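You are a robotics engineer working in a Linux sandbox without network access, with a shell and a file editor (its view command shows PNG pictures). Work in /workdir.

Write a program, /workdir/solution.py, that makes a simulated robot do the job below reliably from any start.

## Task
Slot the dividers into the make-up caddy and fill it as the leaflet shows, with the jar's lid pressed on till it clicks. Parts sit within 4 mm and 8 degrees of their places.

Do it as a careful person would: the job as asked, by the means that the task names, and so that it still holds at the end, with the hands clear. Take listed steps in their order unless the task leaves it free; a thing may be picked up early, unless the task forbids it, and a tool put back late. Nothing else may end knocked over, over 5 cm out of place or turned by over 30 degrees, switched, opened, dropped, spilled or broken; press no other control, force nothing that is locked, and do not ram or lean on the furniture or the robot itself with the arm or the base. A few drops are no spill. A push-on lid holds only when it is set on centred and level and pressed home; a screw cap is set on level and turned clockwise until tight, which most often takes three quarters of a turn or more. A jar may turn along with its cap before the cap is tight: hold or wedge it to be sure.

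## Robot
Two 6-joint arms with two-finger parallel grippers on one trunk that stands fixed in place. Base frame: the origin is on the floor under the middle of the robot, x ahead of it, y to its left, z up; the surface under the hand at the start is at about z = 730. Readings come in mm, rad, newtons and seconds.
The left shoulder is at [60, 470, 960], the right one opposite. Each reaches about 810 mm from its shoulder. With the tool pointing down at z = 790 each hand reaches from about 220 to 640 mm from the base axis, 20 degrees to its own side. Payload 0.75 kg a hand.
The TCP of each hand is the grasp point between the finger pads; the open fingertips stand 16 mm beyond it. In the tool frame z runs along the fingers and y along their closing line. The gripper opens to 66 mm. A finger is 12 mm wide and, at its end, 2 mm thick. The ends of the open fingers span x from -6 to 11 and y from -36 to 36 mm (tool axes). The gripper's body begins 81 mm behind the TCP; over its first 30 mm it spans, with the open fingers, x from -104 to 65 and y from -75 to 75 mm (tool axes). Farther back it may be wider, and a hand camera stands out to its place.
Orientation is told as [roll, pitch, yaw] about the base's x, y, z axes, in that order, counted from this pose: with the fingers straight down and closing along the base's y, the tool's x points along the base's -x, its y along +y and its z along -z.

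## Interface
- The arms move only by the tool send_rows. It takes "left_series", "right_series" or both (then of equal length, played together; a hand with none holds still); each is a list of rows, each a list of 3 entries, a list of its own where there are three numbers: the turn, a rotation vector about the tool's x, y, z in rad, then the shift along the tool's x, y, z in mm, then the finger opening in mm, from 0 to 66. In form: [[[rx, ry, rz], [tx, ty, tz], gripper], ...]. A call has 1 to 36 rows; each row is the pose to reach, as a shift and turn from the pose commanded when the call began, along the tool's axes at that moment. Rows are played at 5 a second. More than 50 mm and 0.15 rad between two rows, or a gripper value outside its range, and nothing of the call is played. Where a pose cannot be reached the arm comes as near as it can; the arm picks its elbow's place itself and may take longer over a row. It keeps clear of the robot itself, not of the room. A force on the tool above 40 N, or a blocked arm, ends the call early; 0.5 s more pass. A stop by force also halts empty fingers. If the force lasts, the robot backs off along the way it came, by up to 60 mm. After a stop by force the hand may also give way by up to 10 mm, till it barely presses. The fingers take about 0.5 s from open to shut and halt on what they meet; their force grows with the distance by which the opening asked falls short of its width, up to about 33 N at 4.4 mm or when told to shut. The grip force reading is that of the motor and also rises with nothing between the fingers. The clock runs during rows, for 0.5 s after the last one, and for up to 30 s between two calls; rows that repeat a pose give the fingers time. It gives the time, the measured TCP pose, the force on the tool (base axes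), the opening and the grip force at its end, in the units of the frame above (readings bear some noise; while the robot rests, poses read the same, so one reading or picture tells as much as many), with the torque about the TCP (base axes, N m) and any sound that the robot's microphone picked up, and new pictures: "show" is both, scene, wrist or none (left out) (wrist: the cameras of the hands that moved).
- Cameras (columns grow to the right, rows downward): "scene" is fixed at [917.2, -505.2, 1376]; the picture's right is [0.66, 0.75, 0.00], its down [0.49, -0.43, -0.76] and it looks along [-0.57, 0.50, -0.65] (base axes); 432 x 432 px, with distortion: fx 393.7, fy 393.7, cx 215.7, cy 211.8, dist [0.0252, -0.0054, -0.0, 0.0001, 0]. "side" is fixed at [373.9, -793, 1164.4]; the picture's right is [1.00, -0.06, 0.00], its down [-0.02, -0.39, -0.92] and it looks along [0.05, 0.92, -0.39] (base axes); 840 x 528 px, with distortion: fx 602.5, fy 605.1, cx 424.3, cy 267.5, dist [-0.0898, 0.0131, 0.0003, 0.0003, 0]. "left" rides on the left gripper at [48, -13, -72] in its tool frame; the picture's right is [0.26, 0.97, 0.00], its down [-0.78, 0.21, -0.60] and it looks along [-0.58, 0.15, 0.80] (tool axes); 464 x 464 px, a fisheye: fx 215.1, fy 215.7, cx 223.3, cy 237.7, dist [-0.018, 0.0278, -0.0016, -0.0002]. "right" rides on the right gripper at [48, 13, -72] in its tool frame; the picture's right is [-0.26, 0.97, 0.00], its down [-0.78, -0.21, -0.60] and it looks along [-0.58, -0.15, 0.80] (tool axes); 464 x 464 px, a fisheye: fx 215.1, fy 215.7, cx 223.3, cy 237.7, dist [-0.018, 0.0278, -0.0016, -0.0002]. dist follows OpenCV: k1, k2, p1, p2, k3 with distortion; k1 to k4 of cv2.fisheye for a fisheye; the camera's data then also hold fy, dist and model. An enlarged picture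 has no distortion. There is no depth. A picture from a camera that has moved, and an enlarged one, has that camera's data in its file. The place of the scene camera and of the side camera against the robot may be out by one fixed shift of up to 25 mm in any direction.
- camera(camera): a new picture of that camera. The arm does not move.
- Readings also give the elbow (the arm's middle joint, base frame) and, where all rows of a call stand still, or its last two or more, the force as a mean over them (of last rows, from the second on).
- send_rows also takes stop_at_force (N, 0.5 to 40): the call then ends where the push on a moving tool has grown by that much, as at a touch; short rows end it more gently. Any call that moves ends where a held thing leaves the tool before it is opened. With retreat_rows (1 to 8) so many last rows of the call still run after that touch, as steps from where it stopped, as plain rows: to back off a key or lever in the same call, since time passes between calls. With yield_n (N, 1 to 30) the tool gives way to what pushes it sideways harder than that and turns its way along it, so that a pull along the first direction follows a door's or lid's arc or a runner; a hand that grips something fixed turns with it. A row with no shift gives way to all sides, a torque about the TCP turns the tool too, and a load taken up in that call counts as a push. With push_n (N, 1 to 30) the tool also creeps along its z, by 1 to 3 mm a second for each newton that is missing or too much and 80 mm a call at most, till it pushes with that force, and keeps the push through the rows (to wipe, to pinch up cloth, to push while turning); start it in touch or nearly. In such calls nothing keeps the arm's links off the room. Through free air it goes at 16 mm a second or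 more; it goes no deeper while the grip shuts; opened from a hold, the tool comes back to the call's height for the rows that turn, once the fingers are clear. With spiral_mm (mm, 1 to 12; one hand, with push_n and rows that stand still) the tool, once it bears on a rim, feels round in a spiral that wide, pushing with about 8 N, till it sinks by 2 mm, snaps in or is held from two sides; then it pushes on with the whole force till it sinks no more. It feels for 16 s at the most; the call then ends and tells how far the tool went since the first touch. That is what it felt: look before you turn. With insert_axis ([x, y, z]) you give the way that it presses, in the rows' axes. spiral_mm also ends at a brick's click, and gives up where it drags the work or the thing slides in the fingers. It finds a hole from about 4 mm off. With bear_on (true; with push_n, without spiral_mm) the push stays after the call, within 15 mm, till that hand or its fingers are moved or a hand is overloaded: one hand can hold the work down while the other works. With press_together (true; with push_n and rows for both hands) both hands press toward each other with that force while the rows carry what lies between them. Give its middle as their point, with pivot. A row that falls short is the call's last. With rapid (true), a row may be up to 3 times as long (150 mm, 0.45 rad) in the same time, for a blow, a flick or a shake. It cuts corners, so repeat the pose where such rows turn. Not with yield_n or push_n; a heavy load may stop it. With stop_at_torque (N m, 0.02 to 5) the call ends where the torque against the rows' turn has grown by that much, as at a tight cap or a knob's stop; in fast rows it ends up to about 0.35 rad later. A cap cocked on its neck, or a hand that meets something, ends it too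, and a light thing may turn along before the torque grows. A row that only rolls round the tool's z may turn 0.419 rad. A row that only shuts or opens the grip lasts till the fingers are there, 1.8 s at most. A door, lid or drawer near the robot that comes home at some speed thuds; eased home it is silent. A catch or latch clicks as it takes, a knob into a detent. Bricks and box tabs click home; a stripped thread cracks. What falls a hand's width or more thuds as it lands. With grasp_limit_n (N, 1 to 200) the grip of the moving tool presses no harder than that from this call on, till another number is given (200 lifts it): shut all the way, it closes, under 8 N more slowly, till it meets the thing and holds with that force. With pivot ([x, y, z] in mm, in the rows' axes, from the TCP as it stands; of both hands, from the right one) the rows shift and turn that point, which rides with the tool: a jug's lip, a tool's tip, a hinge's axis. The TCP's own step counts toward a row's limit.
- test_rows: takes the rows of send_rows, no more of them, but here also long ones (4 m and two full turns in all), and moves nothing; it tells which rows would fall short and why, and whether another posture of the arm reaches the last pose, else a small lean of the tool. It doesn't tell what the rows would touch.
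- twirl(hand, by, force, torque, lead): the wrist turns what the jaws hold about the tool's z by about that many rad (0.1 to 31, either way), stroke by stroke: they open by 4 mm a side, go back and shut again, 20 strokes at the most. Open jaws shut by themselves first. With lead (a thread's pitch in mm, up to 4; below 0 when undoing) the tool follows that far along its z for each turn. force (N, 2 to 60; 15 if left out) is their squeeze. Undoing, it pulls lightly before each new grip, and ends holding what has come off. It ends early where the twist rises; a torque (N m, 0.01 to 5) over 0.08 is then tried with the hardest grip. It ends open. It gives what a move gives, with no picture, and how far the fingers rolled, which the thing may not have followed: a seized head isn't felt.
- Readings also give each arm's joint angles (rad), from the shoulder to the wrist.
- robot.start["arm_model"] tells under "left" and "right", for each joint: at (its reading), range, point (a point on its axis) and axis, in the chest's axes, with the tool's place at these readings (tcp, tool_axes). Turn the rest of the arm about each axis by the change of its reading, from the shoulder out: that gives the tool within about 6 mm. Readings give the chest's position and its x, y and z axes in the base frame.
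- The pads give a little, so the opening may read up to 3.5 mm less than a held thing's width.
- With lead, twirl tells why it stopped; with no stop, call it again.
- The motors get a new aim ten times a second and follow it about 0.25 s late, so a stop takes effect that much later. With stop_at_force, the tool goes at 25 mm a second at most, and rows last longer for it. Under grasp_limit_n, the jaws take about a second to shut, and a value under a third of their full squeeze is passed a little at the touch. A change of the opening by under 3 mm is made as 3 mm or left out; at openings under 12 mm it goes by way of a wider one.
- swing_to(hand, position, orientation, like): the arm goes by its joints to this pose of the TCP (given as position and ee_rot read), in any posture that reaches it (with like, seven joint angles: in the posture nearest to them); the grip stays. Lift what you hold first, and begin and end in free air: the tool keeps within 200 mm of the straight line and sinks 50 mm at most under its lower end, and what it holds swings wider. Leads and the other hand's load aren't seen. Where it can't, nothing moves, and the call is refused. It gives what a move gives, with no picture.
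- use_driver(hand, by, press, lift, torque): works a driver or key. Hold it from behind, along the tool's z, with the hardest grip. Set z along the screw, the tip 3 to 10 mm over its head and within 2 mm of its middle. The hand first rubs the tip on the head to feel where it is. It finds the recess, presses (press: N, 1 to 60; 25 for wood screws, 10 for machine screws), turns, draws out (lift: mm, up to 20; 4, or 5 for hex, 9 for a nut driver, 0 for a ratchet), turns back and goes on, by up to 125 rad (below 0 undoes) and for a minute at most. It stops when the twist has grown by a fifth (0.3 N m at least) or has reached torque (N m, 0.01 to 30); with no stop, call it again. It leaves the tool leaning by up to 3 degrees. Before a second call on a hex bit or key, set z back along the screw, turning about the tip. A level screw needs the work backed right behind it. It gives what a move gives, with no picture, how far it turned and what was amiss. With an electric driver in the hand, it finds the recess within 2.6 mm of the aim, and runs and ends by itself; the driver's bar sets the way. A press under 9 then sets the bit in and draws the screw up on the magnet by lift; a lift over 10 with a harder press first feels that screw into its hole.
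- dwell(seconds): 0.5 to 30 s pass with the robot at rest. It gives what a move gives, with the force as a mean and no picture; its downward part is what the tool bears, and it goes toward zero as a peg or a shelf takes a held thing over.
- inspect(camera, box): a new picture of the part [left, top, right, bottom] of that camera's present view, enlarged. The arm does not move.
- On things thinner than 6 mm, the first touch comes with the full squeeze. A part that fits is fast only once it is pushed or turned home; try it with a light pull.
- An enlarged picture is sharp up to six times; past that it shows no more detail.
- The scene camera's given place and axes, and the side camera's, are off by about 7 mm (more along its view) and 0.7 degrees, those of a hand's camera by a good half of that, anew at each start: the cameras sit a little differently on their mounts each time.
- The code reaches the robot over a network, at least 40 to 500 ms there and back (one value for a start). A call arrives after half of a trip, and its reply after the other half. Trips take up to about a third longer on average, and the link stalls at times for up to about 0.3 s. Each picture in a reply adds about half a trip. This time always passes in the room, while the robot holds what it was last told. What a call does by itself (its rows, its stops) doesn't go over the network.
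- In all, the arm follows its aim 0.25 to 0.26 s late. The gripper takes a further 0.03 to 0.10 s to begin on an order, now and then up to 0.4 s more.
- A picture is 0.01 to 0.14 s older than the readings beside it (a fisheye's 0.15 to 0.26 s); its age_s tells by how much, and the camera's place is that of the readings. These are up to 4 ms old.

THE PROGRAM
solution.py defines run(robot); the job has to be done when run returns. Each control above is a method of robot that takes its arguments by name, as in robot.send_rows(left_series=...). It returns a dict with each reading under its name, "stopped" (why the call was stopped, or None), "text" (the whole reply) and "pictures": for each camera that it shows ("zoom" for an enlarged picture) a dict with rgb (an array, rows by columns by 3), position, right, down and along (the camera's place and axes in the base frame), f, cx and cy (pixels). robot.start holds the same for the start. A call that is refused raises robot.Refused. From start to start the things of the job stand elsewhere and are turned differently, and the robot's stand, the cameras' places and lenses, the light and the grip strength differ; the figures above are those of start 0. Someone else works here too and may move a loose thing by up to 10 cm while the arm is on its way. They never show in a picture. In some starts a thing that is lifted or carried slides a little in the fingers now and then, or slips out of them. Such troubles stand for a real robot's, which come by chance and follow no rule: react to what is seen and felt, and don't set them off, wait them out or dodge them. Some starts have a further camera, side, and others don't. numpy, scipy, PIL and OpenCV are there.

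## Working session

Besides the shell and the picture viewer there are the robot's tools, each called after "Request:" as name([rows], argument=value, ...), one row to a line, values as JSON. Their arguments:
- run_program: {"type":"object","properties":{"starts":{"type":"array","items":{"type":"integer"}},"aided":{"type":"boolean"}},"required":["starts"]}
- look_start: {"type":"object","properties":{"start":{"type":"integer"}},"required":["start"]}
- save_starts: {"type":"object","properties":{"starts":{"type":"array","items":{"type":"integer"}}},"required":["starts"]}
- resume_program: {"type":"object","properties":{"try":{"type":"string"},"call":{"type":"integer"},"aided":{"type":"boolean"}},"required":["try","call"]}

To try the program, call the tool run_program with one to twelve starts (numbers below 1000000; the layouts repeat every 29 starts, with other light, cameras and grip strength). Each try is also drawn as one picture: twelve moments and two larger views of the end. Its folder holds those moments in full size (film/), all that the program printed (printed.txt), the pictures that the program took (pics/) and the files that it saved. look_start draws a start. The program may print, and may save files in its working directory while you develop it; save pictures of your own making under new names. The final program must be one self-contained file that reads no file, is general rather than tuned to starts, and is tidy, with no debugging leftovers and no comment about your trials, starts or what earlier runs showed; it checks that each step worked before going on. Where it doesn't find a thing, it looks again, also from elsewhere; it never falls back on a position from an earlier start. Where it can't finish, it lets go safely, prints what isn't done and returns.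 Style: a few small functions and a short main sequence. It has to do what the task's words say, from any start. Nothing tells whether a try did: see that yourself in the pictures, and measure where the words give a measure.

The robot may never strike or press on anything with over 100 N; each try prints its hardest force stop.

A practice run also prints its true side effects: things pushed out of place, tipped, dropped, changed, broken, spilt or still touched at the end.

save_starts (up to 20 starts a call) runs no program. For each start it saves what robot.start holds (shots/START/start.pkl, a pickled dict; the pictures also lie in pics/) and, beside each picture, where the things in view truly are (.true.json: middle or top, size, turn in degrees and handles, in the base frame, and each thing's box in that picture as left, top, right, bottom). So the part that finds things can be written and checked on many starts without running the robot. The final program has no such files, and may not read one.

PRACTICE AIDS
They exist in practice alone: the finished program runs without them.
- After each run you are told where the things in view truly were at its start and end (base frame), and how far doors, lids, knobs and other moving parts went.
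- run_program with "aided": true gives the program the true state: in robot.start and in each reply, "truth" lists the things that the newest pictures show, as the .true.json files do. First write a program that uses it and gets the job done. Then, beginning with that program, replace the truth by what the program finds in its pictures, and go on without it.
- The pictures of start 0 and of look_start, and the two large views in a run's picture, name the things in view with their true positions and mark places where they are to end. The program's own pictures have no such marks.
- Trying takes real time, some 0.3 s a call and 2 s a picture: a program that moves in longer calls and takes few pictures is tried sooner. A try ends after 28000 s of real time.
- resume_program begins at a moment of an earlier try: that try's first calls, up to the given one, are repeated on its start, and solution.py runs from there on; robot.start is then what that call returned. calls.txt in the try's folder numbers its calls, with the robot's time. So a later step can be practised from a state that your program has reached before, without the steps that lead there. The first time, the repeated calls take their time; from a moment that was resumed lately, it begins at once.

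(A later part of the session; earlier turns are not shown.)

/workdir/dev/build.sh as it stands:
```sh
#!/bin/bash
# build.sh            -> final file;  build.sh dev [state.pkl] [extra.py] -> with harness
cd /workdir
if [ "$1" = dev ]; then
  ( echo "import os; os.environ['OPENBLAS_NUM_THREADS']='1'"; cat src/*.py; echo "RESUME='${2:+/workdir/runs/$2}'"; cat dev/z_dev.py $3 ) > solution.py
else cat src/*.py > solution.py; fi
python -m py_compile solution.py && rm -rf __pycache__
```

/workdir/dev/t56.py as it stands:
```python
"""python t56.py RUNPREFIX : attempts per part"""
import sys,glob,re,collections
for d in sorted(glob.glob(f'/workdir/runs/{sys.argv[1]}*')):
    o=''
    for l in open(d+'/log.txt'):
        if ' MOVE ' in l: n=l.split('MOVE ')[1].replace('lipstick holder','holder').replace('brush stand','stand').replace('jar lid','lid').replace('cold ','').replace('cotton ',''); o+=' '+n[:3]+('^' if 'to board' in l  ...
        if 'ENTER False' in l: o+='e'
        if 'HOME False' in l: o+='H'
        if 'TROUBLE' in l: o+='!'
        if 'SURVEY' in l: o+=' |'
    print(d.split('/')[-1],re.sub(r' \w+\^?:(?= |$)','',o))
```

```bash
cd /workdir; cat src/g_bench.py src/e_arm.py
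```

```text
# ---------------------------------------------------------------- the work bench

LOOKOUTS = np.array([(300, -50, 270), (330, 130, 240), (120, 120, 240), (100, -50, 240)])
WIDE = (14, 8, 4, 2, 1.2)
SLIDES = list(itertools.product((0, 10, -10, 22, -22, 36, -36), (0, 6, 12, -6, 18)))
RACKED = [("short divider", shift(-218) @ turn(z=np.pi / 2)), ("short divider", shift(-268) @ turn(z=np.pi / 2)),
          ("handle divider", shift(-318) @ turn(z=np.pi / 2)), ("blusher brush", shift(325, 115))]
LOOSE = ["toner bottle", "brush stand", "jar lid", "lipstick holder", "cotton pad jar", "cold cream jar",
         "cologne bottle"] + ["gold lipstick"] * 4


def leaflet_steps(tray, parts):
    first, second, handle, brush, toner, stand, lid, holder, jar, cream, cologne, *lipsticks = parts

    def groove(part, side):
        return Step(part, tray, shift(38 * side, 0, 6) @ turn(z=np.pi / 2), (26, 20, 10), 0.7, 12)

    def cell(part, column, row):
        return Step(part, tray, shift(76 * column, 35.5 * row, 6), (36, 28, 8), 1.2)

    return [groove(first, 1), groove(second, -1),
            Step(handle, tray, shift(z=6), (36, 30, 20, 12), 0.7, 12),
            cell(toner, 0, 1), cell(jar, 1, 1), cell(stand, -1, 1),
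            Step(lid, jar, shift(z=52.5), (6,), 0.7, 45), Step(brush, stand, shift(z=14), (42, 36, 18), 0.8),
            cell(holder, -1, -1), cell(cream, 1, -1), cell(cologne, 0, -1)] + [
        Step(lipstick, holder, shift(x, y, 26), (26, 20, 10), 0.6, 6) for lipstick, (x, y) in zip(lipsticks, WELLS)]


def misfit(part, goal):
    """How far a part is from a pose: the largest shift of its lower corners, at the best of its spins."""
    corners = part.bounds.clip(max=(999, 999, 50))
    if len(spins(part.name)) > 4:
        corners = corners * UP
    return norm(apply(part.pose, corners) - apply(goal @ spins(part.name), corners), axis=2).max(1).min()


def leeway(thing):
    """How far a resting thing may lie from where it was last seen."""
    if tilt(thing.pose) > 4 * DEG:
        return spread((1.5, 1.5, 0.5), 1.5)
    size = {"board": 0.01, "socket": 0.01, "tray": 0.6}.get(thing.name, 1.5)
    return spread((size, size, 0.01), (0.01, 0.01, size / 2))


class Bench:
    """Both arms and all that stands on the table, in the board's frame."""

    def __init__(self, robot):
        self.pictures, self.light = robot.start["pictures"], np.zeros(3)
        base = inverse(find_board(self.pictures.values()))
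        self.arms = [Arm(robot, name, base) for name in ("left", "right")]
        self.scenery = [Thing(name, SHAPES[name]) for name in ("trunk", "leaflet", "table", "rack")]
        self.fixtures = [Thing(name, SHAPES[name]) for name in ("board", "tray", "socket")]
        (self.trunk, leaflet, self.table, _), (self.board, self.tray, _) = self.scenery, self.fixtures
        self.trunk.pose, self.tray.pose = base, shift(y=45)
        self.lost = [leaflet] + [Thing(name, SHAPES[name]) for name in LOOSE]
        self.parts = [Thing(name, SHAPES[name], at) for name, at in RACKED] + self.lost[1:]
        self.steps = leaflet_steps(self.tray, self.parts)
        self.task, self.seated, self.haunts, self.close_ups = self.steps[0], {}, {}, []
        self.first_shots = [(arm, self.pictures[arm.name], arm.joints) for arm in self.arms]

    def calibrate(self, shots):
        """Finds the board, the cameras' mounts, the arms' errors, the robot's trunk and the light."""
        self.trunk.pose = inverse(find_board([*self.pictures.values()] + [picture for _, picture, _ in shots]))
        for arm in self.arms:
            arm.base = self.trunk.pose
            arm.find_mount([picture for taker, picture, _ in shots if taker is arm])
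        views = []
        for arm, picture, joints in shots:
            arm.doubt = arm.doubt + FIRST_DOUBT / 10
            views.append(self.register(arm, picture, joints, WIDE)[0])
        left, right = [arm.ends(arm.errors)[0][:2, 3] for arm in self.arms]
        self.trunk.pose = shift(*(left + right) / 2, -BOARD_TOP) @ turn(z=np.arctan2(*(right - left) * (1, -1))) @ shift(-60)
        self.trunk.cov = spread((8, 0.1, 0.1), (0.01, 0.01, 1), self.trunk.pose)
        fit(views, [self.trunk], [self.table, self.board], WIDE[1:])
        self.light = side_light(views, self.obstacles())

    def known(self, things):
        """Those of some things that rest at a known place."""
        return [thing for thing in things if thing not in self.lost + [arm.load for arm in self.arms]]

    def obstacles(self, but=None):
        return [thing for thing in self.known(self.scenery + self.fixtures + self.parts) if thing is not but]

    def other(self, arm):
        return self.arms[arm is self.arms[0]]

    def carrier(self):
        return next((arm for arm in self.arms if arm.load), None)

    def place(self, step):
        """Where a step's part belongs in the tray, even if the part that it sits in is a little off."""
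        return self.seated[step.base].goal() @ step.seat if step.base in self.seated else step.goal()

    def undone(self):
        """The steps whose part is not in its place. A part that bears others is judged, and slid, by way of them."""
        bases = [step.base for step in self.seated.values()]
        return [step for step in self.steps if self.seated.get(step.part) is not step or step.part in self.lost
                or step.part not in bases and misfit(step.part, self.place(step)) > 3.4]

    def close_jar(self, arm):
        """Makes one part, with one step, of the jar and the lid that has clicked onto it."""
        lid, jar, seat = self.task[:3]
        arm.load, arm.hold = Thing("closed jar", SHAPES["closed jar"], jar.pose), arm.hold @ inverse(seat)
        self.task, self.haunts[arm.load] = self.seated.pop(jar)._replace(part=arm.load), [jar.pose]
        self.parts = [arm.load if part is jar else part for part in self.parts if part is not lid]
        self.steps = [self.task if step.part is jar else step for step in self.steps if step.part is not lid]

    def register(self, arm, picture, joints, blurs=(7, 3, 1.2)):
        """Fits a picture's camera and the resting things that it shows. Returns the view and each thing's match.

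        Where they fit badly, it tries again with the camera and the tray somewhat elsewhere.
        """
        other, things, options = self.other(arm), self.known(self.fixtures + self.parts), []
        cover = self.known(self.scenery) + [other.body()] + ([other.load.moved(other.tool() @ other.hold)] if other.load else [])
        for attempt in range(5):
            view, shove = arm.view(picture, joints, self.light), shift(*DICE.normal(0, 5, 2) * (attempt > 1))
            view.pose = nudged(view.pose, DICE.multivariate_normal(np.zeros(6), view.cov, check_valid="ignore") * (attempt > 1))
            twins = [thing.moved(shove @ thing.pose if thing in (self.tray, *self.seated) else thing.pose, leeway(thing))
                     for thing in things]
            matches = dict(zip(things + [arm], fit([view], twins, cover, WIDE if attempt else blurs).values()))
            options.append((matches[arm].share - 0.02 * bool(attempt), view, twins, matches))
            if matches[arm].share < 0.57:
                arm.forget(1)
            elif matches[self.tray].share > 0.65 or matches[self.tray].count < 80:
                break
        share, view, twins, matches = max(options, key=lambda option: option[0])
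        if share < 0.55:
            return arm.view(picture, joints, self.light), matches
        arm.learn(view, matches[arm].cov, joints)
        view.cov = 4 * matches[arm].cov
        for thing, twin in zip(things, twins):
            if matches[thing].share > 0.45 and matches[thing].count > 20:
                thing.pose = twin.pose
        for part, step in self.seated.items():
            part.pose = step.goal() if step.play < 1 else part.pose
        return view, matches

    def tour(self):
        """Pictures from above the whole table, each time from somewhat different places."""
        shots = []
        for arm in self.arms:
            self.park(self.other(arm))
            arm.opening = 0 if arm.load else 66
            for point in LOOKOUTS * (-arm.side, 1, 1) + DICE.uniform(-25, 25, (4, 3)) * (1, 1, 0):
                self.travel(arm, arm.over(point))
                shots.append((arm, arm.snap(), arm.joints))
        self.park(arm)
        return shots

    def survey(self):
        """Checks that all things are where they were, and looks for those that are not, in up to three tours."""
        views, self.close_ups = self.close_ups, []
        for least in (0.6, 0.5, 0.35):
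            views, shots = views[-4:], self.first_shots + self.tour()
            if self.first_shots:
                self.first_shots = []
                self.calibrate(shots)
            for arm, picture, joints in shots:
                arm.forget(1)
                views.append(self.register(arm, picture, joints, (4, 2, 1.2))[0])
            for thing in self.known([self.tray] + self.parts):
                match = check(views, thing, thing.pose, self.obstacles(thing))
                doubted = thing.setbacks and thing.name in LOOSE
                if match.share < (0.3 if thing in self.seated else 0.75 if doubted else 0.45) and match.count > 30:
                    self.lost.append(thing)
                    self.haunts[thing] = [thing.pose]
            if self.recover(views, least):
                return

    def revisit(self, views, thing, least):
        """Looks for a lost thing where it used to be."""
        for at in [self.seated[thing].goal()] if thing in self.seated else self.haunts.get(thing, ()):
            if check(views, thing, at, self.obstacles()).share > least:
                thing.pose = at
                self.lost.remove(thing)
                return

    def recover(self, views, least):
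        """Looks for lost things at their old places, then anywhere, then less strictly at those. Returns whether all are found."""
        for thing in list(self.lost):
            self.revisit(views, thing, 0.75 if thing.name in LOOSE and thing not in self.seated else least)
        for thing in search(views, self.lost, self.obstacles()) if self.lost else ():
            self.lost.remove(thing)
            self.seated.pop(thing, None)
        for thing in list(self.lost):
            self.revisit(views, thing, least)
        return not self.lost

    def look(self, arm):
        return self.register(arm, arm.snap(), arm.joints)

    def examine(self, arm, part):
        """Finds a part's whole pose, as seen from one arm and checked from the other, also where it has slid."""
        other, carrier, (own, _) = self.other(arm), self.carrier(), self.look(arm)
        tool = (carrier or arm).tool()
        start = tool @ carrier.hold if carrier else part.pose
        second, _ = self.register(other, other.zoom(part.moved(start).corners()), other.joints)
        second.cov, own.cov = second.cov + spread(0.3, 0.03), spread(1e-3, 1e-4)
        own.riders, second.riders, best = (), (), (-1, None)
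        cover, pads = self.obstacles(part) + [arm.body(), other.body()], tool @ shift(*PADS)
        for attempt, (angle, drop) in enumerate(SLIDES if carrier else SLIDES[:1]):
            slide = shift(*DICE.normal(0, attempt / 6, 3) * (1, 0, 1)) @ turn(y=angle * DEG)
            twin = part.moved(shift(z=-drop) @ pads @ slide @ inverse(pads) @ start, spread((2, 1, 2), (0.7, 3, 0.7), tool))
            share = fit([copy.copy(own), copy.copy(second)], [twin], cover, (8, 4, 2, 1.2))[twin].share
            best = max(best, (share - 0.04 * bool(attempt), twin.pose), key=lambda option: option[0])
            if best[0] > max(0.84 - 0.02 * attempt, 0.66):
                break
        if not part.passes(best[0], 0.35):
            raise Trouble(f"the {part.name} cannot be made out")
        part.pose = best[1]
        if carrier:
            carrier.hold = inverse(tool) @ part.pose

    def watch(self, arm, tool):
        """Brings the other arm's camera to where it sees best this arm's load at a tool pose. Returns its matches."""
        watcher, part = self.other(arm), arm.load.moved(tool @ arm.hold)
        x, y, _ = part.centre() - apply(watcher.base, watcher.shoulder[:3, 3])
        heading, lean, far = np.mgrid[-45:46:15, 30:61:15, 220:341:60].reshape(3, -1)
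        tools = (shift(*part.centre()) @ turn(z=np.arctan2(y, x) + heading * DEG) @ turn(y=-lean * DEG)
                 @ shift(z=far) @ turn(y=192 * DEG) @ shift(x=-30))
        watcher.opening, watcher.exit = 66, watcher.outward
        sweep = [arm.body().moved(shift(z=height) @ tool) for height in (0, -40, 60)]
        room = clearance(apply(tools, hand_feelers(66, 66, watcher.side)), sweep, 60.0)
        costs = strain(watcher, tools) - self.clearance(watcher, tools) - room / 6 + far / 50
        cover = self.obstacles() + sweep[:1]
        for index, eye in enumerate((tools @ watcher.mount)[:, :3, 3]):
            lines = apply(part.pose, part.feelers) - eye
            hidden = trace(cover, eye, unit(lines))[0] < norm(lines, axis=1)
            costs[index] += 4 * hidden.mean() - 1.5 * abs(unit(lines[0]) @ tool[:3, 1])
        self.travel(watcher, watcher.solve(tools[costs.argmin()]))
        return self.look(watcher)[1]

    def clearance(self, arm, tools):
        """How clear a hand and its load are of everything else at some tool poses."""
        points = hand_feelers(arm.opening, arm.opening, arm.side)
        if arm.load:
            points = np.vstack([hand_feelers(arm.grip.width, arm.grip.opening, arm.side), apply(arm.hold, arm.load.feelers)])
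        other = self.other(arm)
        return clearance(apply(tools, points), self.obstacles() + [other.body()] + [other.load] * bool(other.load), 35.0)

    def travel(self, arm, goal):
        """Goes to some joint angles, on a way that is high enough to keep clear of everything."""
        ends, options = arm.tool(np.array([arm.aim, goal])), []
        for level in range(60, 341, 40):
            stops = [arm.aim, *arm.solve(shift(z=(level - ends[:, 2, 3]).clip(0)) @ ends).clip(LOWEST, HIGHEST), goal]
            path = np.vstack([np.linspace(a, b, int(14 * np.abs(b - a).max()) + 2)[1:] for a, b in zip(stops, stops[1:])])
            options.append((((35 - self.clearance(arm, arm.tool(path))) ** 3).sum() + 2 * level, path))
        arm.follow(min(options, key=lambda option: option[0])[1], FAST)
        arm.settle()

    def park(self, arm):
        home = arm.over(LOOKOUTS[0] * (-arm.side, 1, 1) if arm.load else apply(arm.base, (300, 450 * arm.side, 1030)))
        if norm(home - arm.aim) > 0.3:
            self.travel(arm, home)

    def standoff(self, arm, tool, out):
        """The nearest pose along a way out at which the hand and its load are well clear."""
        tools = shift(*np.outer(out, np.arange(20, 141, 10))) @ tool
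        return tools[np.r_[self.clearance(arm, tools[:-1]) > 16, True].argmax()]

    def retreat(self, arm):
        arm.line(self.standoff(arm, arm.tool(), arm.exit), BRISK)


# ---------------------------------------------------------------- the arms

UPPER_ARM, FOREARM, HAND = (59.55, 0, 300), 300, 199.7
LOWEST, HIGHEST = np.array([-2.6, -1.5, 0.6, -1.9, 0.08, -2.8]), np.array([2.6, 1.215, 2.75, 1.9, 2.05, 2.8])
FRICTION = np.array([2.8, 9, 10, 4.5, 5.3, 3]) / 1e3
DRAG, GIVE = np.array([[0, 21, 0, 0, 0, 0], [0, 4.3, 3.4, 9.5, 8.7, 0]]) / 1e6
FIRST_DOUBT = block_diag(spread((25, 25, 4), (0.5, 0.5, 3)), np.eye(6) * (2 * DEG) ** 2, spread(1.5, 0.4))
RUN_UP = 0.004
FAST, BRISK, SLOW = 42, 14, 6


class Trouble(Exception):
    """A step did not go as planned."""


def forward(joints):
    """The tool's pose as seen from the shoulder."""
    waist, shoulder, elbow, twist, wrist, roll = np.moveaxis(joints, -1, 0)
    return (turn(z=waist) @ turn(y=shoulder) @ shift(*UPPER_ARM) @ turn(y=elbow) @ turn(z=twist)
            @ shift(z=FOREARM) @ turn(y=wrist) @ turn(z=roll) @ shift(z=HAND))


def backward(tool):
    """The joint angles for a tool pose; where that is out of reach, the arm stays a little bent."""
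    x, y, z = np.moveaxis(apply(tool, -HAND * UP), -1, 0)
    upper, kink = norm(UPPER_ARM), np.arctan2(UPPER_ARM[0], UPPER_ARM[2])
    bend = np.arccos(np.clip((x * x + y * y + z * z - upper ** 2 - FOREARM ** 2) / (2 * upper * FOREARM), -1, 0.94))
    slope = np.arctan2(np.hypot(x, y), z) - np.arctan2(FOREARM * np.sin(bend), upper + FOREARM * np.cos(bend))
    rest = turn(y=-slope - bend) @ turn(z=-np.arctan2(y, x)) @ tool
    return vector(np.arctan2(y, x), slope - kink, bend + kink, np.arctan2(rest[..., 1, 2], rest[..., 0, 2]),
                  np.arccos(rest[..., 2, 2].clip(-1, 1)), np.arctan2(rest[..., 2, 1], -rest[..., 2, 0]))


def lead(joints, trend, push=0):
    """How far the commands must lead the joints, against friction and weight, and to push down with a force."""
    levels = forward(joints + 1e-4 * np.eye(7, 6))[:, 2, 3]
    levers = (levels[:6] - levels[6]) / 1e-4
    return GIVE * (5.7 - push) * levers + trend * (FRICTION + DRAG * np.abs(levers))


def between(start, end, step=15):
    """Poses along the straight way from one pose to another."""
    change = offset(start, end)
    count = int(max(norm(change[:3]), 100 * norm(change[3:])) / step) + 1
    return nudged(start, np.outer(np.arange(1, count + 1) / count, change))


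class Arm:
    """One arm in the board's frame, with what the pictures have taught about its errors."""

    def __init__(self, robot, name, base):
        self.robot, self.name, self.side = robot, name, 1 if name == "left" else -1
        self.base, self.shoulder = base, shift(60, 470 * self.side, 960)
        self.errors, self.doubt = np.zeros(18), FIRST_DOUBT
        self.load, self.grip, self.hold, self.opening, self.exit = None, None, pose(), 66, UP
        self.read(robot.start)
        self.aim, self.trend = self.joints, np.zeros(6)
        self.command = self.joints + lead(self.joints, 0) * 0.75
        self.mount = inverse(self.shoulder @ forward(self.joints)) @ camera_pose(robot.start["pictures"][name])
        self.mount[:3, 3] = 48, -13 * self.side, -73.6

    @property
    def outward(self):
        return self.base[:3, 1] * self.side

    def read(self, reply):
        rot = Rotation.from_euler("xyz", reply[self.name + "_ee_rot"]).as_matrix() * (-1, 1, -1)
        self.joints = backward(inverse(self.shoulder) @ pose(rot, reply[self.name + "_position"]))
        self.width, self.force = reply[self.name + "_opening"], reply[self.name + "_force"]
        if self.load and self.load.name == "jar lid" and ("snap" in reply["text"] or "click" in reply["text"]):
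            self.load.clicked = True

    def ends(self, errors):
        """The true pose of the shoulder, and the true tool as seen from the nominal one."""
        return nudged(self.base @ self.shoulder, errors[..., :6]), nudged(pose(), errors[..., 12:])

    def tool(self, joints=None, change=0):
        errors = self.errors + change
        shoulder, tip = self.ends(errors)
        return shoulder @ forward((self.joints if joints is None else joints) + errors[..., 6:12]) @ tip

    def solve(self, tool):
        shoulder, tip = self.ends(self.errors)
        return backward(inverse(shoulder) @ tool @ inverse(tip)) - self.errors[6:12]

    def sensitivity(self, joints):
        """The camera's pose, and how that changes with the arm's errors."""
        cameras = self.tool(joints, 1e-5 * np.eye(19, 18)) @ self.mount
        return cameras[-1], np.array([offset(cameras[-1], camera) for camera in cameras[:-1]]).T / 1e-5

    def view(self, picture, joints, light=(0, 0, 0)):
        camera, slopes = self.sensitivity(joints)
        jaws = Thing("jaws", fingers(self.width) + palm(self.width, self.side)[:2], inverse(self.mount))
        load = [self.load.moved(jaws.pose @ self.hold)] if self.load else []
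        return View(picture, camera, slopes @ self.doubt @ slopes.T, [jaws] + load, light)

    def learn(self, view, cov, joints):
        """Updates the arm's errors from a camera pose that was fitted to a picture."""
        camera, slopes = self.sensitivity(joints)
        gain = self.doubt @ slopes.T @ inverse(slopes @ self.doubt @ slopes.T)
        unseen = np.eye(18) - gain @ slopes
        self.errors = self.errors + gain @ offset(camera, view.pose)
        self.doubt = unseen @ self.doubt @ unseen.T + gain @ cov @ gain.T

    def forget(self, travel):
        """Lets the doubt grow with the joints' travel."""
        drift = block_diag(spread(0.3, 0.01), np.eye(6) * (0.03 * DEG) ** 2, spread(0.5, 0.12))
        self.doubt = self.doubt + drift * min(0.1 + 2 * travel, 1)

    def find_mount(self, pictures):
        """Finds the camera's place on the gripper from pictures of the open fingers."""
        tips, steps = Thing("fingers", fingers(66), DOWN), []
        rest = Thing("knuckles and backdrop", palm(66, self.side)[:2] + [Drum(900, 50, 900, 60, WHITE)], DOWN)
        tips.cov = spread(1e-3, 1e-3)
        for picture in pictures:
            view = View(picture, DOWN @ self.mount, spread(3, 0.25))
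            fit([view], [tips], [rest], (8, 4, 2, 1.2))
            steps.append(offset(self.mount, DOWN @ view.pose))
        self.mount = nudged(self.mount, np.median(steps, 0))

    def send(self, commands):
        steps = [offset(pose(), step) for step in inverse(forward(self.command)) @ forward(commands)]
        rows = [[step[3:].tolist(), step[:3].tolist(), float(self.opening)] for step in steps]
        try:
            reply = self.robot.send_rows(**{self.name + "_series": rows})
        except self.robot.Refused as refusal:
            raise Trouble(refusal)
        self.command = commands[-1]
        self.read(reply)
        if reply["stopped"]:
            self.command = self.aim = self.joints
            raise Trouble(reply["stopped"])

    def follow(self, path, pace):
        """Goes through joint positions, easing in and out, at up to pace mm a row."""
        commands, costs, self.trend = [self.command], [0], np.zeros(6)
        self.forget(norm(path[-1] - self.aim))
        for joints in path:
            change = offset(forward(self.aim), forward(joints))
            self.trend = (self.trend * (self.trend * (joints - self.aim) > 0) + (joints - self.aim) / RUN_UP).clip(-1, 1)
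            commands += [at + lead(at, self.trend) for at in (self.aim, joints)]
            costs += [30 * norm(commands[-2] - commands[-3]), max(norm(change[:3]), 330 * norm(change[3:])) / pace]
            self.aim = joints
        clock = np.cumsum(np.array(costs) + 1e-6)
        ticks = clock[-1] * (1 - np.cos(np.linspace(0, np.pi, int(clock[-1] * np.pi / 2) + 3)[1:])) / 2
        rows = vector(*[np.interp(ticks, clock, angles) for angles in np.transpose(commands)])
        for first in range(0, len(rows), 36):
            self.send(rows[first:first + 36])

    def line(self, target, pace):
        self.follow(self.solve(between(self.tool(self.aim), target)), pace)

    def settle(self, gain=1.0):
        """Notes how far the free arm has come to rest off its aim, so that the next move makes up for it."""
        self.command = self.command + gain * (self.joints - self.aim)

    def approach(self, target, out, play):
        """Comes to a pose against a direction, and again till the readings are within play of it."""
        goal, probe = self.solve(target), self.hold[:3, 3] if self.load else np.zeros(3)
        for attempt in range(4):
            *way, before = self.solve(between(self.tool(self.aim), shift(*8 * out) @ target))
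            self.follow([*way, before - RUN_UP * np.sign(goal - before), goal], BRISK)
            self.settle(1 / (1.3 + attempt / 2))
            miss = apply(self.tool(), probe) - apply(target, probe)
            if norm(miss - 0.6 * out * (miss @ out)) < play:
                return

    def push(self, force):
        self.send(np.linspace(self.command, self.aim + lead(self.aim, self.trend, force), 4)[1:])

    def set_jaws(self, opening):
        self.opening = opening
        self.send(np.array([self.command] * 3))

    def grips(self, excess=3):
        return -4.5 < self.width - self.grip.width < excess and self.width > 2

    def snap(self):
        """A picture, taken once the arm has come to rest."""
        time.sleep(0.3)
        return self.robot.camera(camera=self.name)["pictures"][self.name]

    def zoom(self, points):
        """An enlarged picture of some points."""
        view = self.view(self.robot.start["pictures"][self.name], self.joints)
        pixels = view.project(points)
        half = np.clip(np.ptp(pixels, axis=0).max() / 2 + 20, 40, 130)
        middle = ((pixels.min(0) + pixels.max(0)) / 2).clip(half + 20, len(view.rgb) - half - 20)
        frame = np.r_[middle - half, middle + half].astype(int).tolist()
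        return self.robot.inspect(camera=self.name, box=frame)["pictures"]["zoom"]

    def over(self, point):
        """The joint angles that hold the tool straight down at a point, or as near to it as the arm reaches."""
        x, y, _ = point - apply(self.base, self.shoulder[:3, 3])
        return self.solve(shift(*point) @ turn(z=(np.arctan2(y, x) + np.pi / 2) / 2) @ DOWN)

    def body(self):
        wrist = inverse(turn(y=self.joints[4]) @ turn(z=self.joints[5]) @ shift(z=HAND))
        forearm = Block(apply(wrist, [*itertools.product((-24, 24), (-28, 28), (-FOREARM, 20))]), BLACK)
        return Thing("hand", fingers(self.width) + palm(self.width, self.side) + [forearm], self.tool())
```

```bash
cd /workdir/dev; python t56.py 023; cat t57.py; cat lg.sh lc.sh; cat z_dev.py
```

```text
023_start319  | han:eeeee ton:! | hol:! | col:! | |
023_start320  | han:ee ton:! | cre:! | col:! | |
023_start321  | pad:! | lid:! | blu:! | blu:! | gol:! | |
023_start324  | sta:! | hol:! | cre:! | col:! | gol:! | |
023_start325  | han:ee sta:! | hol:! | cre:! | col:! | col:! | col:! | col:! | col:! | col:! | col:! | col:! | col:! |
023_start328  | sho:ee sho:e han:eee pad:! | sta:! | lid:! | |
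023_start330  | sho:e han:eeeeee! | han:e ton:! | sta:eee! | hol:! | col:! | |
023_start333  | sho:e han:eeeeee! | ton:! | pad:! | cre:! | col:! | |
023_start334  | sho:ee sho:! | han:! | han:! | han:eeee lid:! | hol:! | cre:! | cre:! | gol:e gol:! | gol^:! | gol:! | gol^:! | gol^:! |
023_start336  | han:! | lid:! | hol:! | gol:! | |
"""divider entries: estimated pose at aim and tilt after failure vs true offsets"""
from st import *
import re
for run in runs(sys.argv[1]):
  R=records(run); Bi=inverse(true_board(R[0][2]['truth'])); name=None; tray=None; ex=[]
  for l in open(f'/workdir/runs/{run}/log.txt'):
    if l[0]!='[': continue
    n=int(l[1:].split()[0])
    if 'MOVE' in l: name=l.split('MOVE ')[1].split(' to ')[0]; ex=[]
    tray=next((t for t in R[n][2].get('truth',[]) if t['name']=='caddy tray'),tray)
    if name and 'divider' in name:
        if ' exam ' in l:
            at=np.array(re.search(r'part at \[(.*?)\]',l)[1].split(),float); tl=np.array(re.search(r'tilt \[(.*?)\]',l)[1].split(),float); c=at+Thing(name,SHAPES[name]).middle[2]*np.r_[tl*DEG,1]
            T=min([t for t in R[n][2]['truth'] if t['name']==name]+[tray],key=lambda t:norm(apply(Bi,np.array(t['centre']))-c)); t=apply(Bi,np.array(T['centre']))-apply(Bi,np.array(tray['centre']))*(1,1,0)
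            k=[1,0] if 'short' in name else [0,1]; ex.append((at[2]-6,t[k],tl[k],(T['yaw']-tray['yaw']+45)%90-45))
        elif 'ENTER False' in l:
            rim=26 if 'short' in name else 36; aim=[e for e in ex if e[0]>rim+.5]
            print(run[9:],n,name[:5],'aim',aim[-1][1] if aim else '', 'last h %.0f'%ex[-1][0],'true(len,lat)',ex[-1][1],'tilt',ex[-1][2],'yaw',ex[-1][3]); ex=[]
#!/bin/bash
# lg.sh RUN from to : condensed log
awk -v a=$2 -v b=$3 '{n=substr($1,2)+0} n>=a && n<=b' /workdir/runs/$1/log.txt | grep -v "${4:- look }" | sed -E 's/^\[([0-9]+) [^]]*\] +/\1 /; s/\[ +/[/g; s/ +\]/]/g; s/  +/ /g' | cut -c1-190
#!/bin/bash
# lc.sh RUN from to : very condensed log
/workdir/dev/lg.sh $1 $2 $3 | sed -E 's/exam ([^ ]+ [^ ]+) .*part at/exam \1/; s/\]\[[^]]*\] F/] F/; s/ stops so far.*//' | cut -c1-110


# ================= development harness =================
import pickle, os, traceback
cv2.setNumThreads(1)
np.set_printoptions(precision=1, suppress=True, linewidth=220)
class Dev: quiet=False; costs=''; text=''; calls=0; log=None; rec=None; t=0; pics=0; truth=None; overlay=True; bench=None
def say(*a): Dev.quiet or print(f'[{Dev.calls} {Dev.t:.0f}s c{time.process_time():.0f}]',*a,file=Dev.log,flush=True)
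def short(t): return t.name.replace('cotton ','').replace('cold ','').replace('lipstick holder','holder').replace('brush stand','stand').replace('jar lid','lid').split()[0][:5]
def six(o): return f'{o[:3]}{o[3:]/DEG}'
class Recorder:
    def __init__(s,robot):
        s.robot=robot; s.start=robot.start; s.Refused=robot.Refused; s.keep('start',{},robot.start)
    def keep(s,name,kw,r):
        Dev.text=r['text']; Dev.t=r.get('time_s',Dev.t); Dev.truth=r.get('truth',Dev.truth)
        if Dev.rec:
            d=dict(r); d['pictures']={k:{**{a:b for a,b in p.items() if a!='rgb'},'png':cv2.imencode('.png',p['rgb'])[1]} for k,p in r.get('pictures',{}).items()}
            pickle.dump((name,kw,d),Dev.rec); Dev.rec.flush()
    def __getattr__(s,name):
        def call(**kw):
            r=getattr(s.robot,name)(**kw); Dev.calls+=1; s.keep(name,kw,r); return r
        return call
def wrap(owner,name,after=None,before=None):
    f=owner[name] if isinstance(owner,dict) else getattr(owner,name)
    def g(*a,**k):
        pre=before(*a,**k) if before else None
        r=f(*a,**k)
        if after: after(r,pre,*a,**k)
        return r
    owner.__setitem__(name,g) if isinstance(owner,dict) else setattr(owner,name,g)
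def overlay(view,things,others,tag):
    if not Dev.overlay: return
    k=2 if view.fisheye else 1; im=cv2.resize(view.rgb,None,fx=k,fy=k,interpolation=cv2.INTER_CUBIC)
    e=Edges(view,things,others,3); p,m,w=e.match(things,0.9)
    for u,ww in zip(e.pixels,w): cv2.circle(im,tuple((((u+.5)*k-.5)*16).round().astype(int).tolist()),20,(0,255,0) if ww>0.12 else (255,0,0),-1,cv2.LINE_AA,4)
    os.makedirs('ov',exist_ok=True); cv2.imwrite(f'ov/{Dev.calls}{tag}.jpg',im[...,::-1])
def _sent(r,pre,arm,commands):
    extra=[l for l in Dev.text.split('\n') if not l.startswith(('time_s','left_','right_','chest','left joints','right joints'))]
    say(f'   {arm.name[0]} {len(commands)}r at',arm.tool()[:3,3],'off',six(offset(arm.tool(arm.aim),arm.tool())),'F',np.array(arm.force),'w',arm.width,*extra)
wrap(Arm,'send',_sent)
def _reg(r,pre,b,arm,picture,joints,*blurs):
    v,m=r; m={t:x for t,x in m.items() if t is not arm}; cam,poses=pre; n=sum(x.count for x in m.values()); sh=sum(x.share*(x.count+1) for x in m.values())/(n+1)
    mv=lambda t:offset(poses[t],t.pose)[:3]
    say(f'  look {arm.name[0]}{"" if v.fisheye else " zoom"} {sh:.2f}/{n}',six(offset(cam,v.pose)),' '.join(f'{short(t)} {m[t].share:.2f}/{m[t].count}'+(str(mv(t)) if norm(mv(t))>1.2 else '') for t in m if m[t].count>15 and (m[t].share<.6 or norm(mv(t))>1.2)))
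    if joints is arm.joints: overlay(v,list(m),b.known(b.scenery),'')
wrap(Bench,'register',_reg,lambda b,arm,p,j,*bl:(arm.tool(j)@arm.mount,{t:t.pose for t in b.fixtures+b.parts}))
def _exam(r,pre,b,arm,part):
    (own,second),m=next(((a[0],r) for a,r in Dev.fits if a[1][0].pose is part.pose)); start=pre; ms=[f'{x.share:.2f}/{x.count}' for x in m.values()]
    say('  exam',*ms[1:],six(offset(start,part.pose)),'part at',part.pose[:3,3],'tilt',part.pose[:2,2]/DEG,'yaw %.1f'%(np.arctan2(part.pose[1,0],part.pose[0,0])/DEG))
    for v,tag in ((own,'a'),(second,'b')): overlay(v,list({part,*b.known(b.fixtures+b.parts)}),b.known(b.scenery)+[a.body() for a in b.arms],tag)
wrap(Bench,'examine',_exam,lambda b,arm,part:b.carrier().tool()@b.carrier().hold if b.carrier() else part.pose)
import collections; Dev.fits=collections.deque(maxlen=40); wrap(globals(),'fit',lambda r,pre,*a:Dev.fits.append((a,r)))
wrap(Bench,'survey',lambda r,pre,b,*a:say('SURVEY lost',[t.name for t in b.lost],' '.join(f'{short(t)}{t.pose[:3,3].round().astype(int)}'+(f't{tilt(t.pose)/DEG:.0f}' if tilt(t.pose)>.03 else '') for t in b.parts+b.scenery[1:2]+[b.tray])))
wrap(Route,'grasp',lambda r,pre,R,*a:say(f' grasp {R.part.name} cost {r[0]:.1f}',r[1].name,r[2],'lean %.0f'%np.degrees(np.arctan2(-r[3][2,0],-r[3][2,2]))))
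wrap(Route,'next_stop',lambda r,pre,R,*a:say(f' next {r[1]} cost {r[0]:.1f}',r[2][:3,3]))
class Saver(pickle.Pickler):
    def persistent_id(s,o): return 'ROBOT' if isinstance(o,Recorder) else o.__name__ if isinstance(o,type) and globals().get(o.__name__) is o else None
def _move(b,step):
    Dev.bench=b; say('MOVE',step.part.name,'to',step.base.name)
    with open(f'state{Dev.calls}.pkl','wb') as f: Saver(f).dump(b)
wrap(globals(),'move',lambda r,pre,b,step:say('DONE',b.task.part.name,'in',b.task.base.name,(inverse(b.task.goal())@b.task.part.pose)[:3,3],'tray',b.tray.pose[:2,3]),_move)
wrap(globals(),'check',lambda r,pre,v,t,at,k:say('  check',short(t),at[:3,3],f'{r.share:.2f}/{r.count}') if r.share<.65 else 0)
wrap(globals(),'enter',lambda r,pre,*a:say(' ENTER',r))
wrap(globals(),'press_home',lambda r,pre,*a:say(' HOME',r))
def _quiet(*a): Dev.quiet=True
def _planned(r,pre,*a): Dev.quiet=False; say('PLAN',*[short(s.part)+('^' if s.base.name=='board' else '') for s in r],Dev.costs); Dev.costs=''
wrap(globals(),'plan',_planned,_quiet)
def _diff(r,pre,arms,things,steps): Dev.costs+=f" {short(steps[-1].part)}{'^' if steps[-1].base.name=='board' else ''}:{r:.1f}"
wrap(globals(),'difficulty',_diff)
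def _trouble(s,why): say('TROUBLE',why); Exception.__init__(s,why)
Trouble.__init__=_trouble
def load_state(path,robot):
    class Loader(pickle.Unpickler):
        def persistent_load(s,n): return robot if n=='ROBOT' else globals()[n]
    b=Loader(open(path,'rb')).load()
    for t in b.scenery+b.fixtures+b.parts: at=t.pose; t.__dict__.clear() if False else None; t.__dict__.pop('skin',0); t.__dict__.pop('feelers',0); t.__init__(t.name,SHAPES[t.name],at)
    return b
real_run=run
def run(robot,record=True):
    Dev.log=Dev.log or open('log.txt','w'); Dev.rec=open('rec.pkl','wb') if record else None
    robot=Recorder(robot)
    if RESUME:
        def init(b,robot): b.__dict__.update(load_state(RESUME,robot).__dict__)
        Bench.__init__=init; Dev.calls=int(RESUME.split('state')[-1][:-4])
    try: real_run(robot)
    except Exception: say(traceback.format_exc()); print(traceback.format_exc()[-600:])
    print(f'calls {Dev.calls} t {Dev.t:.0f} cpu {time.process_time():.0f}')
```

```bash
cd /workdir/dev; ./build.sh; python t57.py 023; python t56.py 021
```

```text
319 118 handl aim [ 1. -1.] last h 25 true(len,lat) [1.9 1.1] tilt [-0.5 -0.2] yaw 0.0
319 133 handl aim [1. 0.] last h 26 true(len,lat) [0.8 4. ] tilt [-0.1 -0.4] yaw 0.0
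319 150 handl aim [ 1. -1.] last h 22 true(len,lat) [-0.  1.] tilt [-2.   0.1] yaw 0.0
319 167 handl aim [ 1.1 -1.9] last h 25 true(len,lat) [0.9 2. ] tilt [-0.3  0.5] yaw 0.0
319 182 handl aim [ 1. -1.] last h 25 true(len,lat) [-0.  1.] tilt [-0.3 -0.1] yaw 0.0
320 106 handl aim [-1.  -0.2] last h 20 true(len,lat) [-2.  -0.4] tilt [-2.8  0.3] yaw -1.0
320 120 handl aim [ 1.4 -1.8] last h 20 true(len,lat) [-0.8 -1.2] tilt [-2.6 -0.1] yaw 0.0
325 111 handl aim [0. 0.] last h 19 true(len,lat) [-1.   0.1] tilt [-3.   0.4] yaw 0.0
325 125 handl aim [ 1.  -0.1] last h 20 true(len,lat) [-2.   0.1] tilt [-2.5  0.2] yaw 0.0
328 67 short aim [ 0.8 38.6] last h 22 true(len,lat) [ 0.2 37.7] tilt [-1.5  0.3] yaw 0.0
328 79 short aim [-0.1 39.1] last h 21 true(len,lat) [-0.1 39.1] tilt [-2.5 -0.1] yaw -1.0
328 131 short aim [ -0.4 -40. ] last h 23 true(len,lat) [ -0.2 -37.7] tilt [-2.9  0.1] yaw 0.0
328 202 handl aim [ 5.  -0.4] last h 19 true(len,lat) [2.2 0.2] tilt [ 3.4 -0.1] yaw -1.0
328 220 handl aim [-0.8 -0.5] last h 12 true(len,lat) [2.2 0.2] tilt [2.5 0.5] yaw 0.0
328 238 handl aim [-0.3 -1.4] last h 20 true(len,lat) [0.8 0.5] tilt [3.1 0.1] yaw 0.0
330 55 short aim [-0.4 36.2] last h 25 true(len,lat) [ 0.7 37.1] tilt [-0.1 -0.1] yaw 1.0
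330 143 handl aim [0. 0.] last h 26 true(len,lat) [-0.2  2. ] tilt [-0.2  1.6] yaw -1.0
330 156 handl aim [2.  0.2] last h 25 true(len,lat) [-0.2  2. ] tilt [-0.4  0.2] yaw 1.0
330 171 handl aim [0. 0.] last h 12 true(len,lat) [-2.1  0.8] tilt [-2.7  0.1] yaw 0.0
330 187 handl aim [0. 0.] last h 23 true(len,lat) [-0.3  3. ] tilt [-1.3  0.5] yaw 1.0
330 203 handl aim [ 0.1 -1. ] last h 21 true(len,lat) [4.  0.4] tilt [-2.9 -0.4] yaw 0.0
330 221 handl aim [2.  0.2] last h 20 true(len,lat) [-0.2  2. ] tilt [-2.3  0.3] yaw 0.0
330 260 handl aim [1.  0.1] last h 34 true(len,lat) [1.9 1.2] tilt [-0.4 -0.6] yaw 0.0
333 76 short aim [  0.9 -38. ] last h 19 true(len,lat) [ -0.1 -39. ] tilt [-5.6  0.2] yaw 1.0
333 123 handl aim [ 0. -1.] last h 19 true(len,lat) [-2.  -0.1] tilt [-3.   0.2] yaw 0.0
333 135 handl aim [ 1.1 -2. ] last h 19 true(len,lat) [-1. -0.] tilt [-3.1  0.1] yaw 0.0
333 149 handl aim [ 0. -1.] last h 22 true(len,lat) [-1.  1.] tilt [-1.7  0. ] yaw 0.0
333 162 handl aim [ 0.1 -2. ] last h 23 true(len,lat) [-0.1  2. ] tilt [-1.1  0.7] yaw 0.0
333 175 handl aim [ 3.  -0.9] last h 19 true(len,lat) [-1.  1.] tilt [-3.1  0.4] yaw 0.0
333 189 handl aim [ 1. -1.] last h 21 true(len,lat) [4.  1.1] tilt [-2.7 -0.6] yaw 0.0
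334 62 short aim [ 0.3 39.1] last h 25 true(len,lat) [ 0.4 38.1] tilt [-0.2  0.2] yaw 0.0
334 75 short aim [ 1.4 38.2] last h 25 true(len,lat) [ 0.3 39.1] tilt [ 0. -0.] yaw 0.0
334 252 handl aim [-0.1 -2. ] last h 21 true(len,lat) [ 2.  -0.1] tilt [-2.  -0.2] yaw 0.0
334 266 handl aim [-0.1 -2. ] last h 22 true(len,lat) [ 2.  -0.1] tilt [-1.6 -0.4] yaw 0.0
334 284 handl aim [ 0.9 -1.1] last h 18 true(len,lat) [1.1 0.9] tilt [0.6 0.1] yaw 0.0
334 300 handl aim [ 1.  -0.1] last h 21 true(len,lat) [0.1 1. ] tilt [-1.8  0.2] yaw 0.0
021_start192  | sho:ee |
021_start264  | |
021_start268  | sho:e sho:e |
021_start271  | sho:e |
021_start273  | sho:e sho:e han:e pad:! | gol:! | |
021_start274  | sho:ee sho:e han:ee gol:e |
021_start277  | sho:eeeeee!! | sho:! | sho:! | sho:! | sho:! | sho:! | sho:! | sho:! | sho:! | sho:! | sho:! |
021_start279  | |
021_start280  | sho:ee |
021_start282  | |
021_start286  | |
021_start289  | sho:ee col:! | |
```

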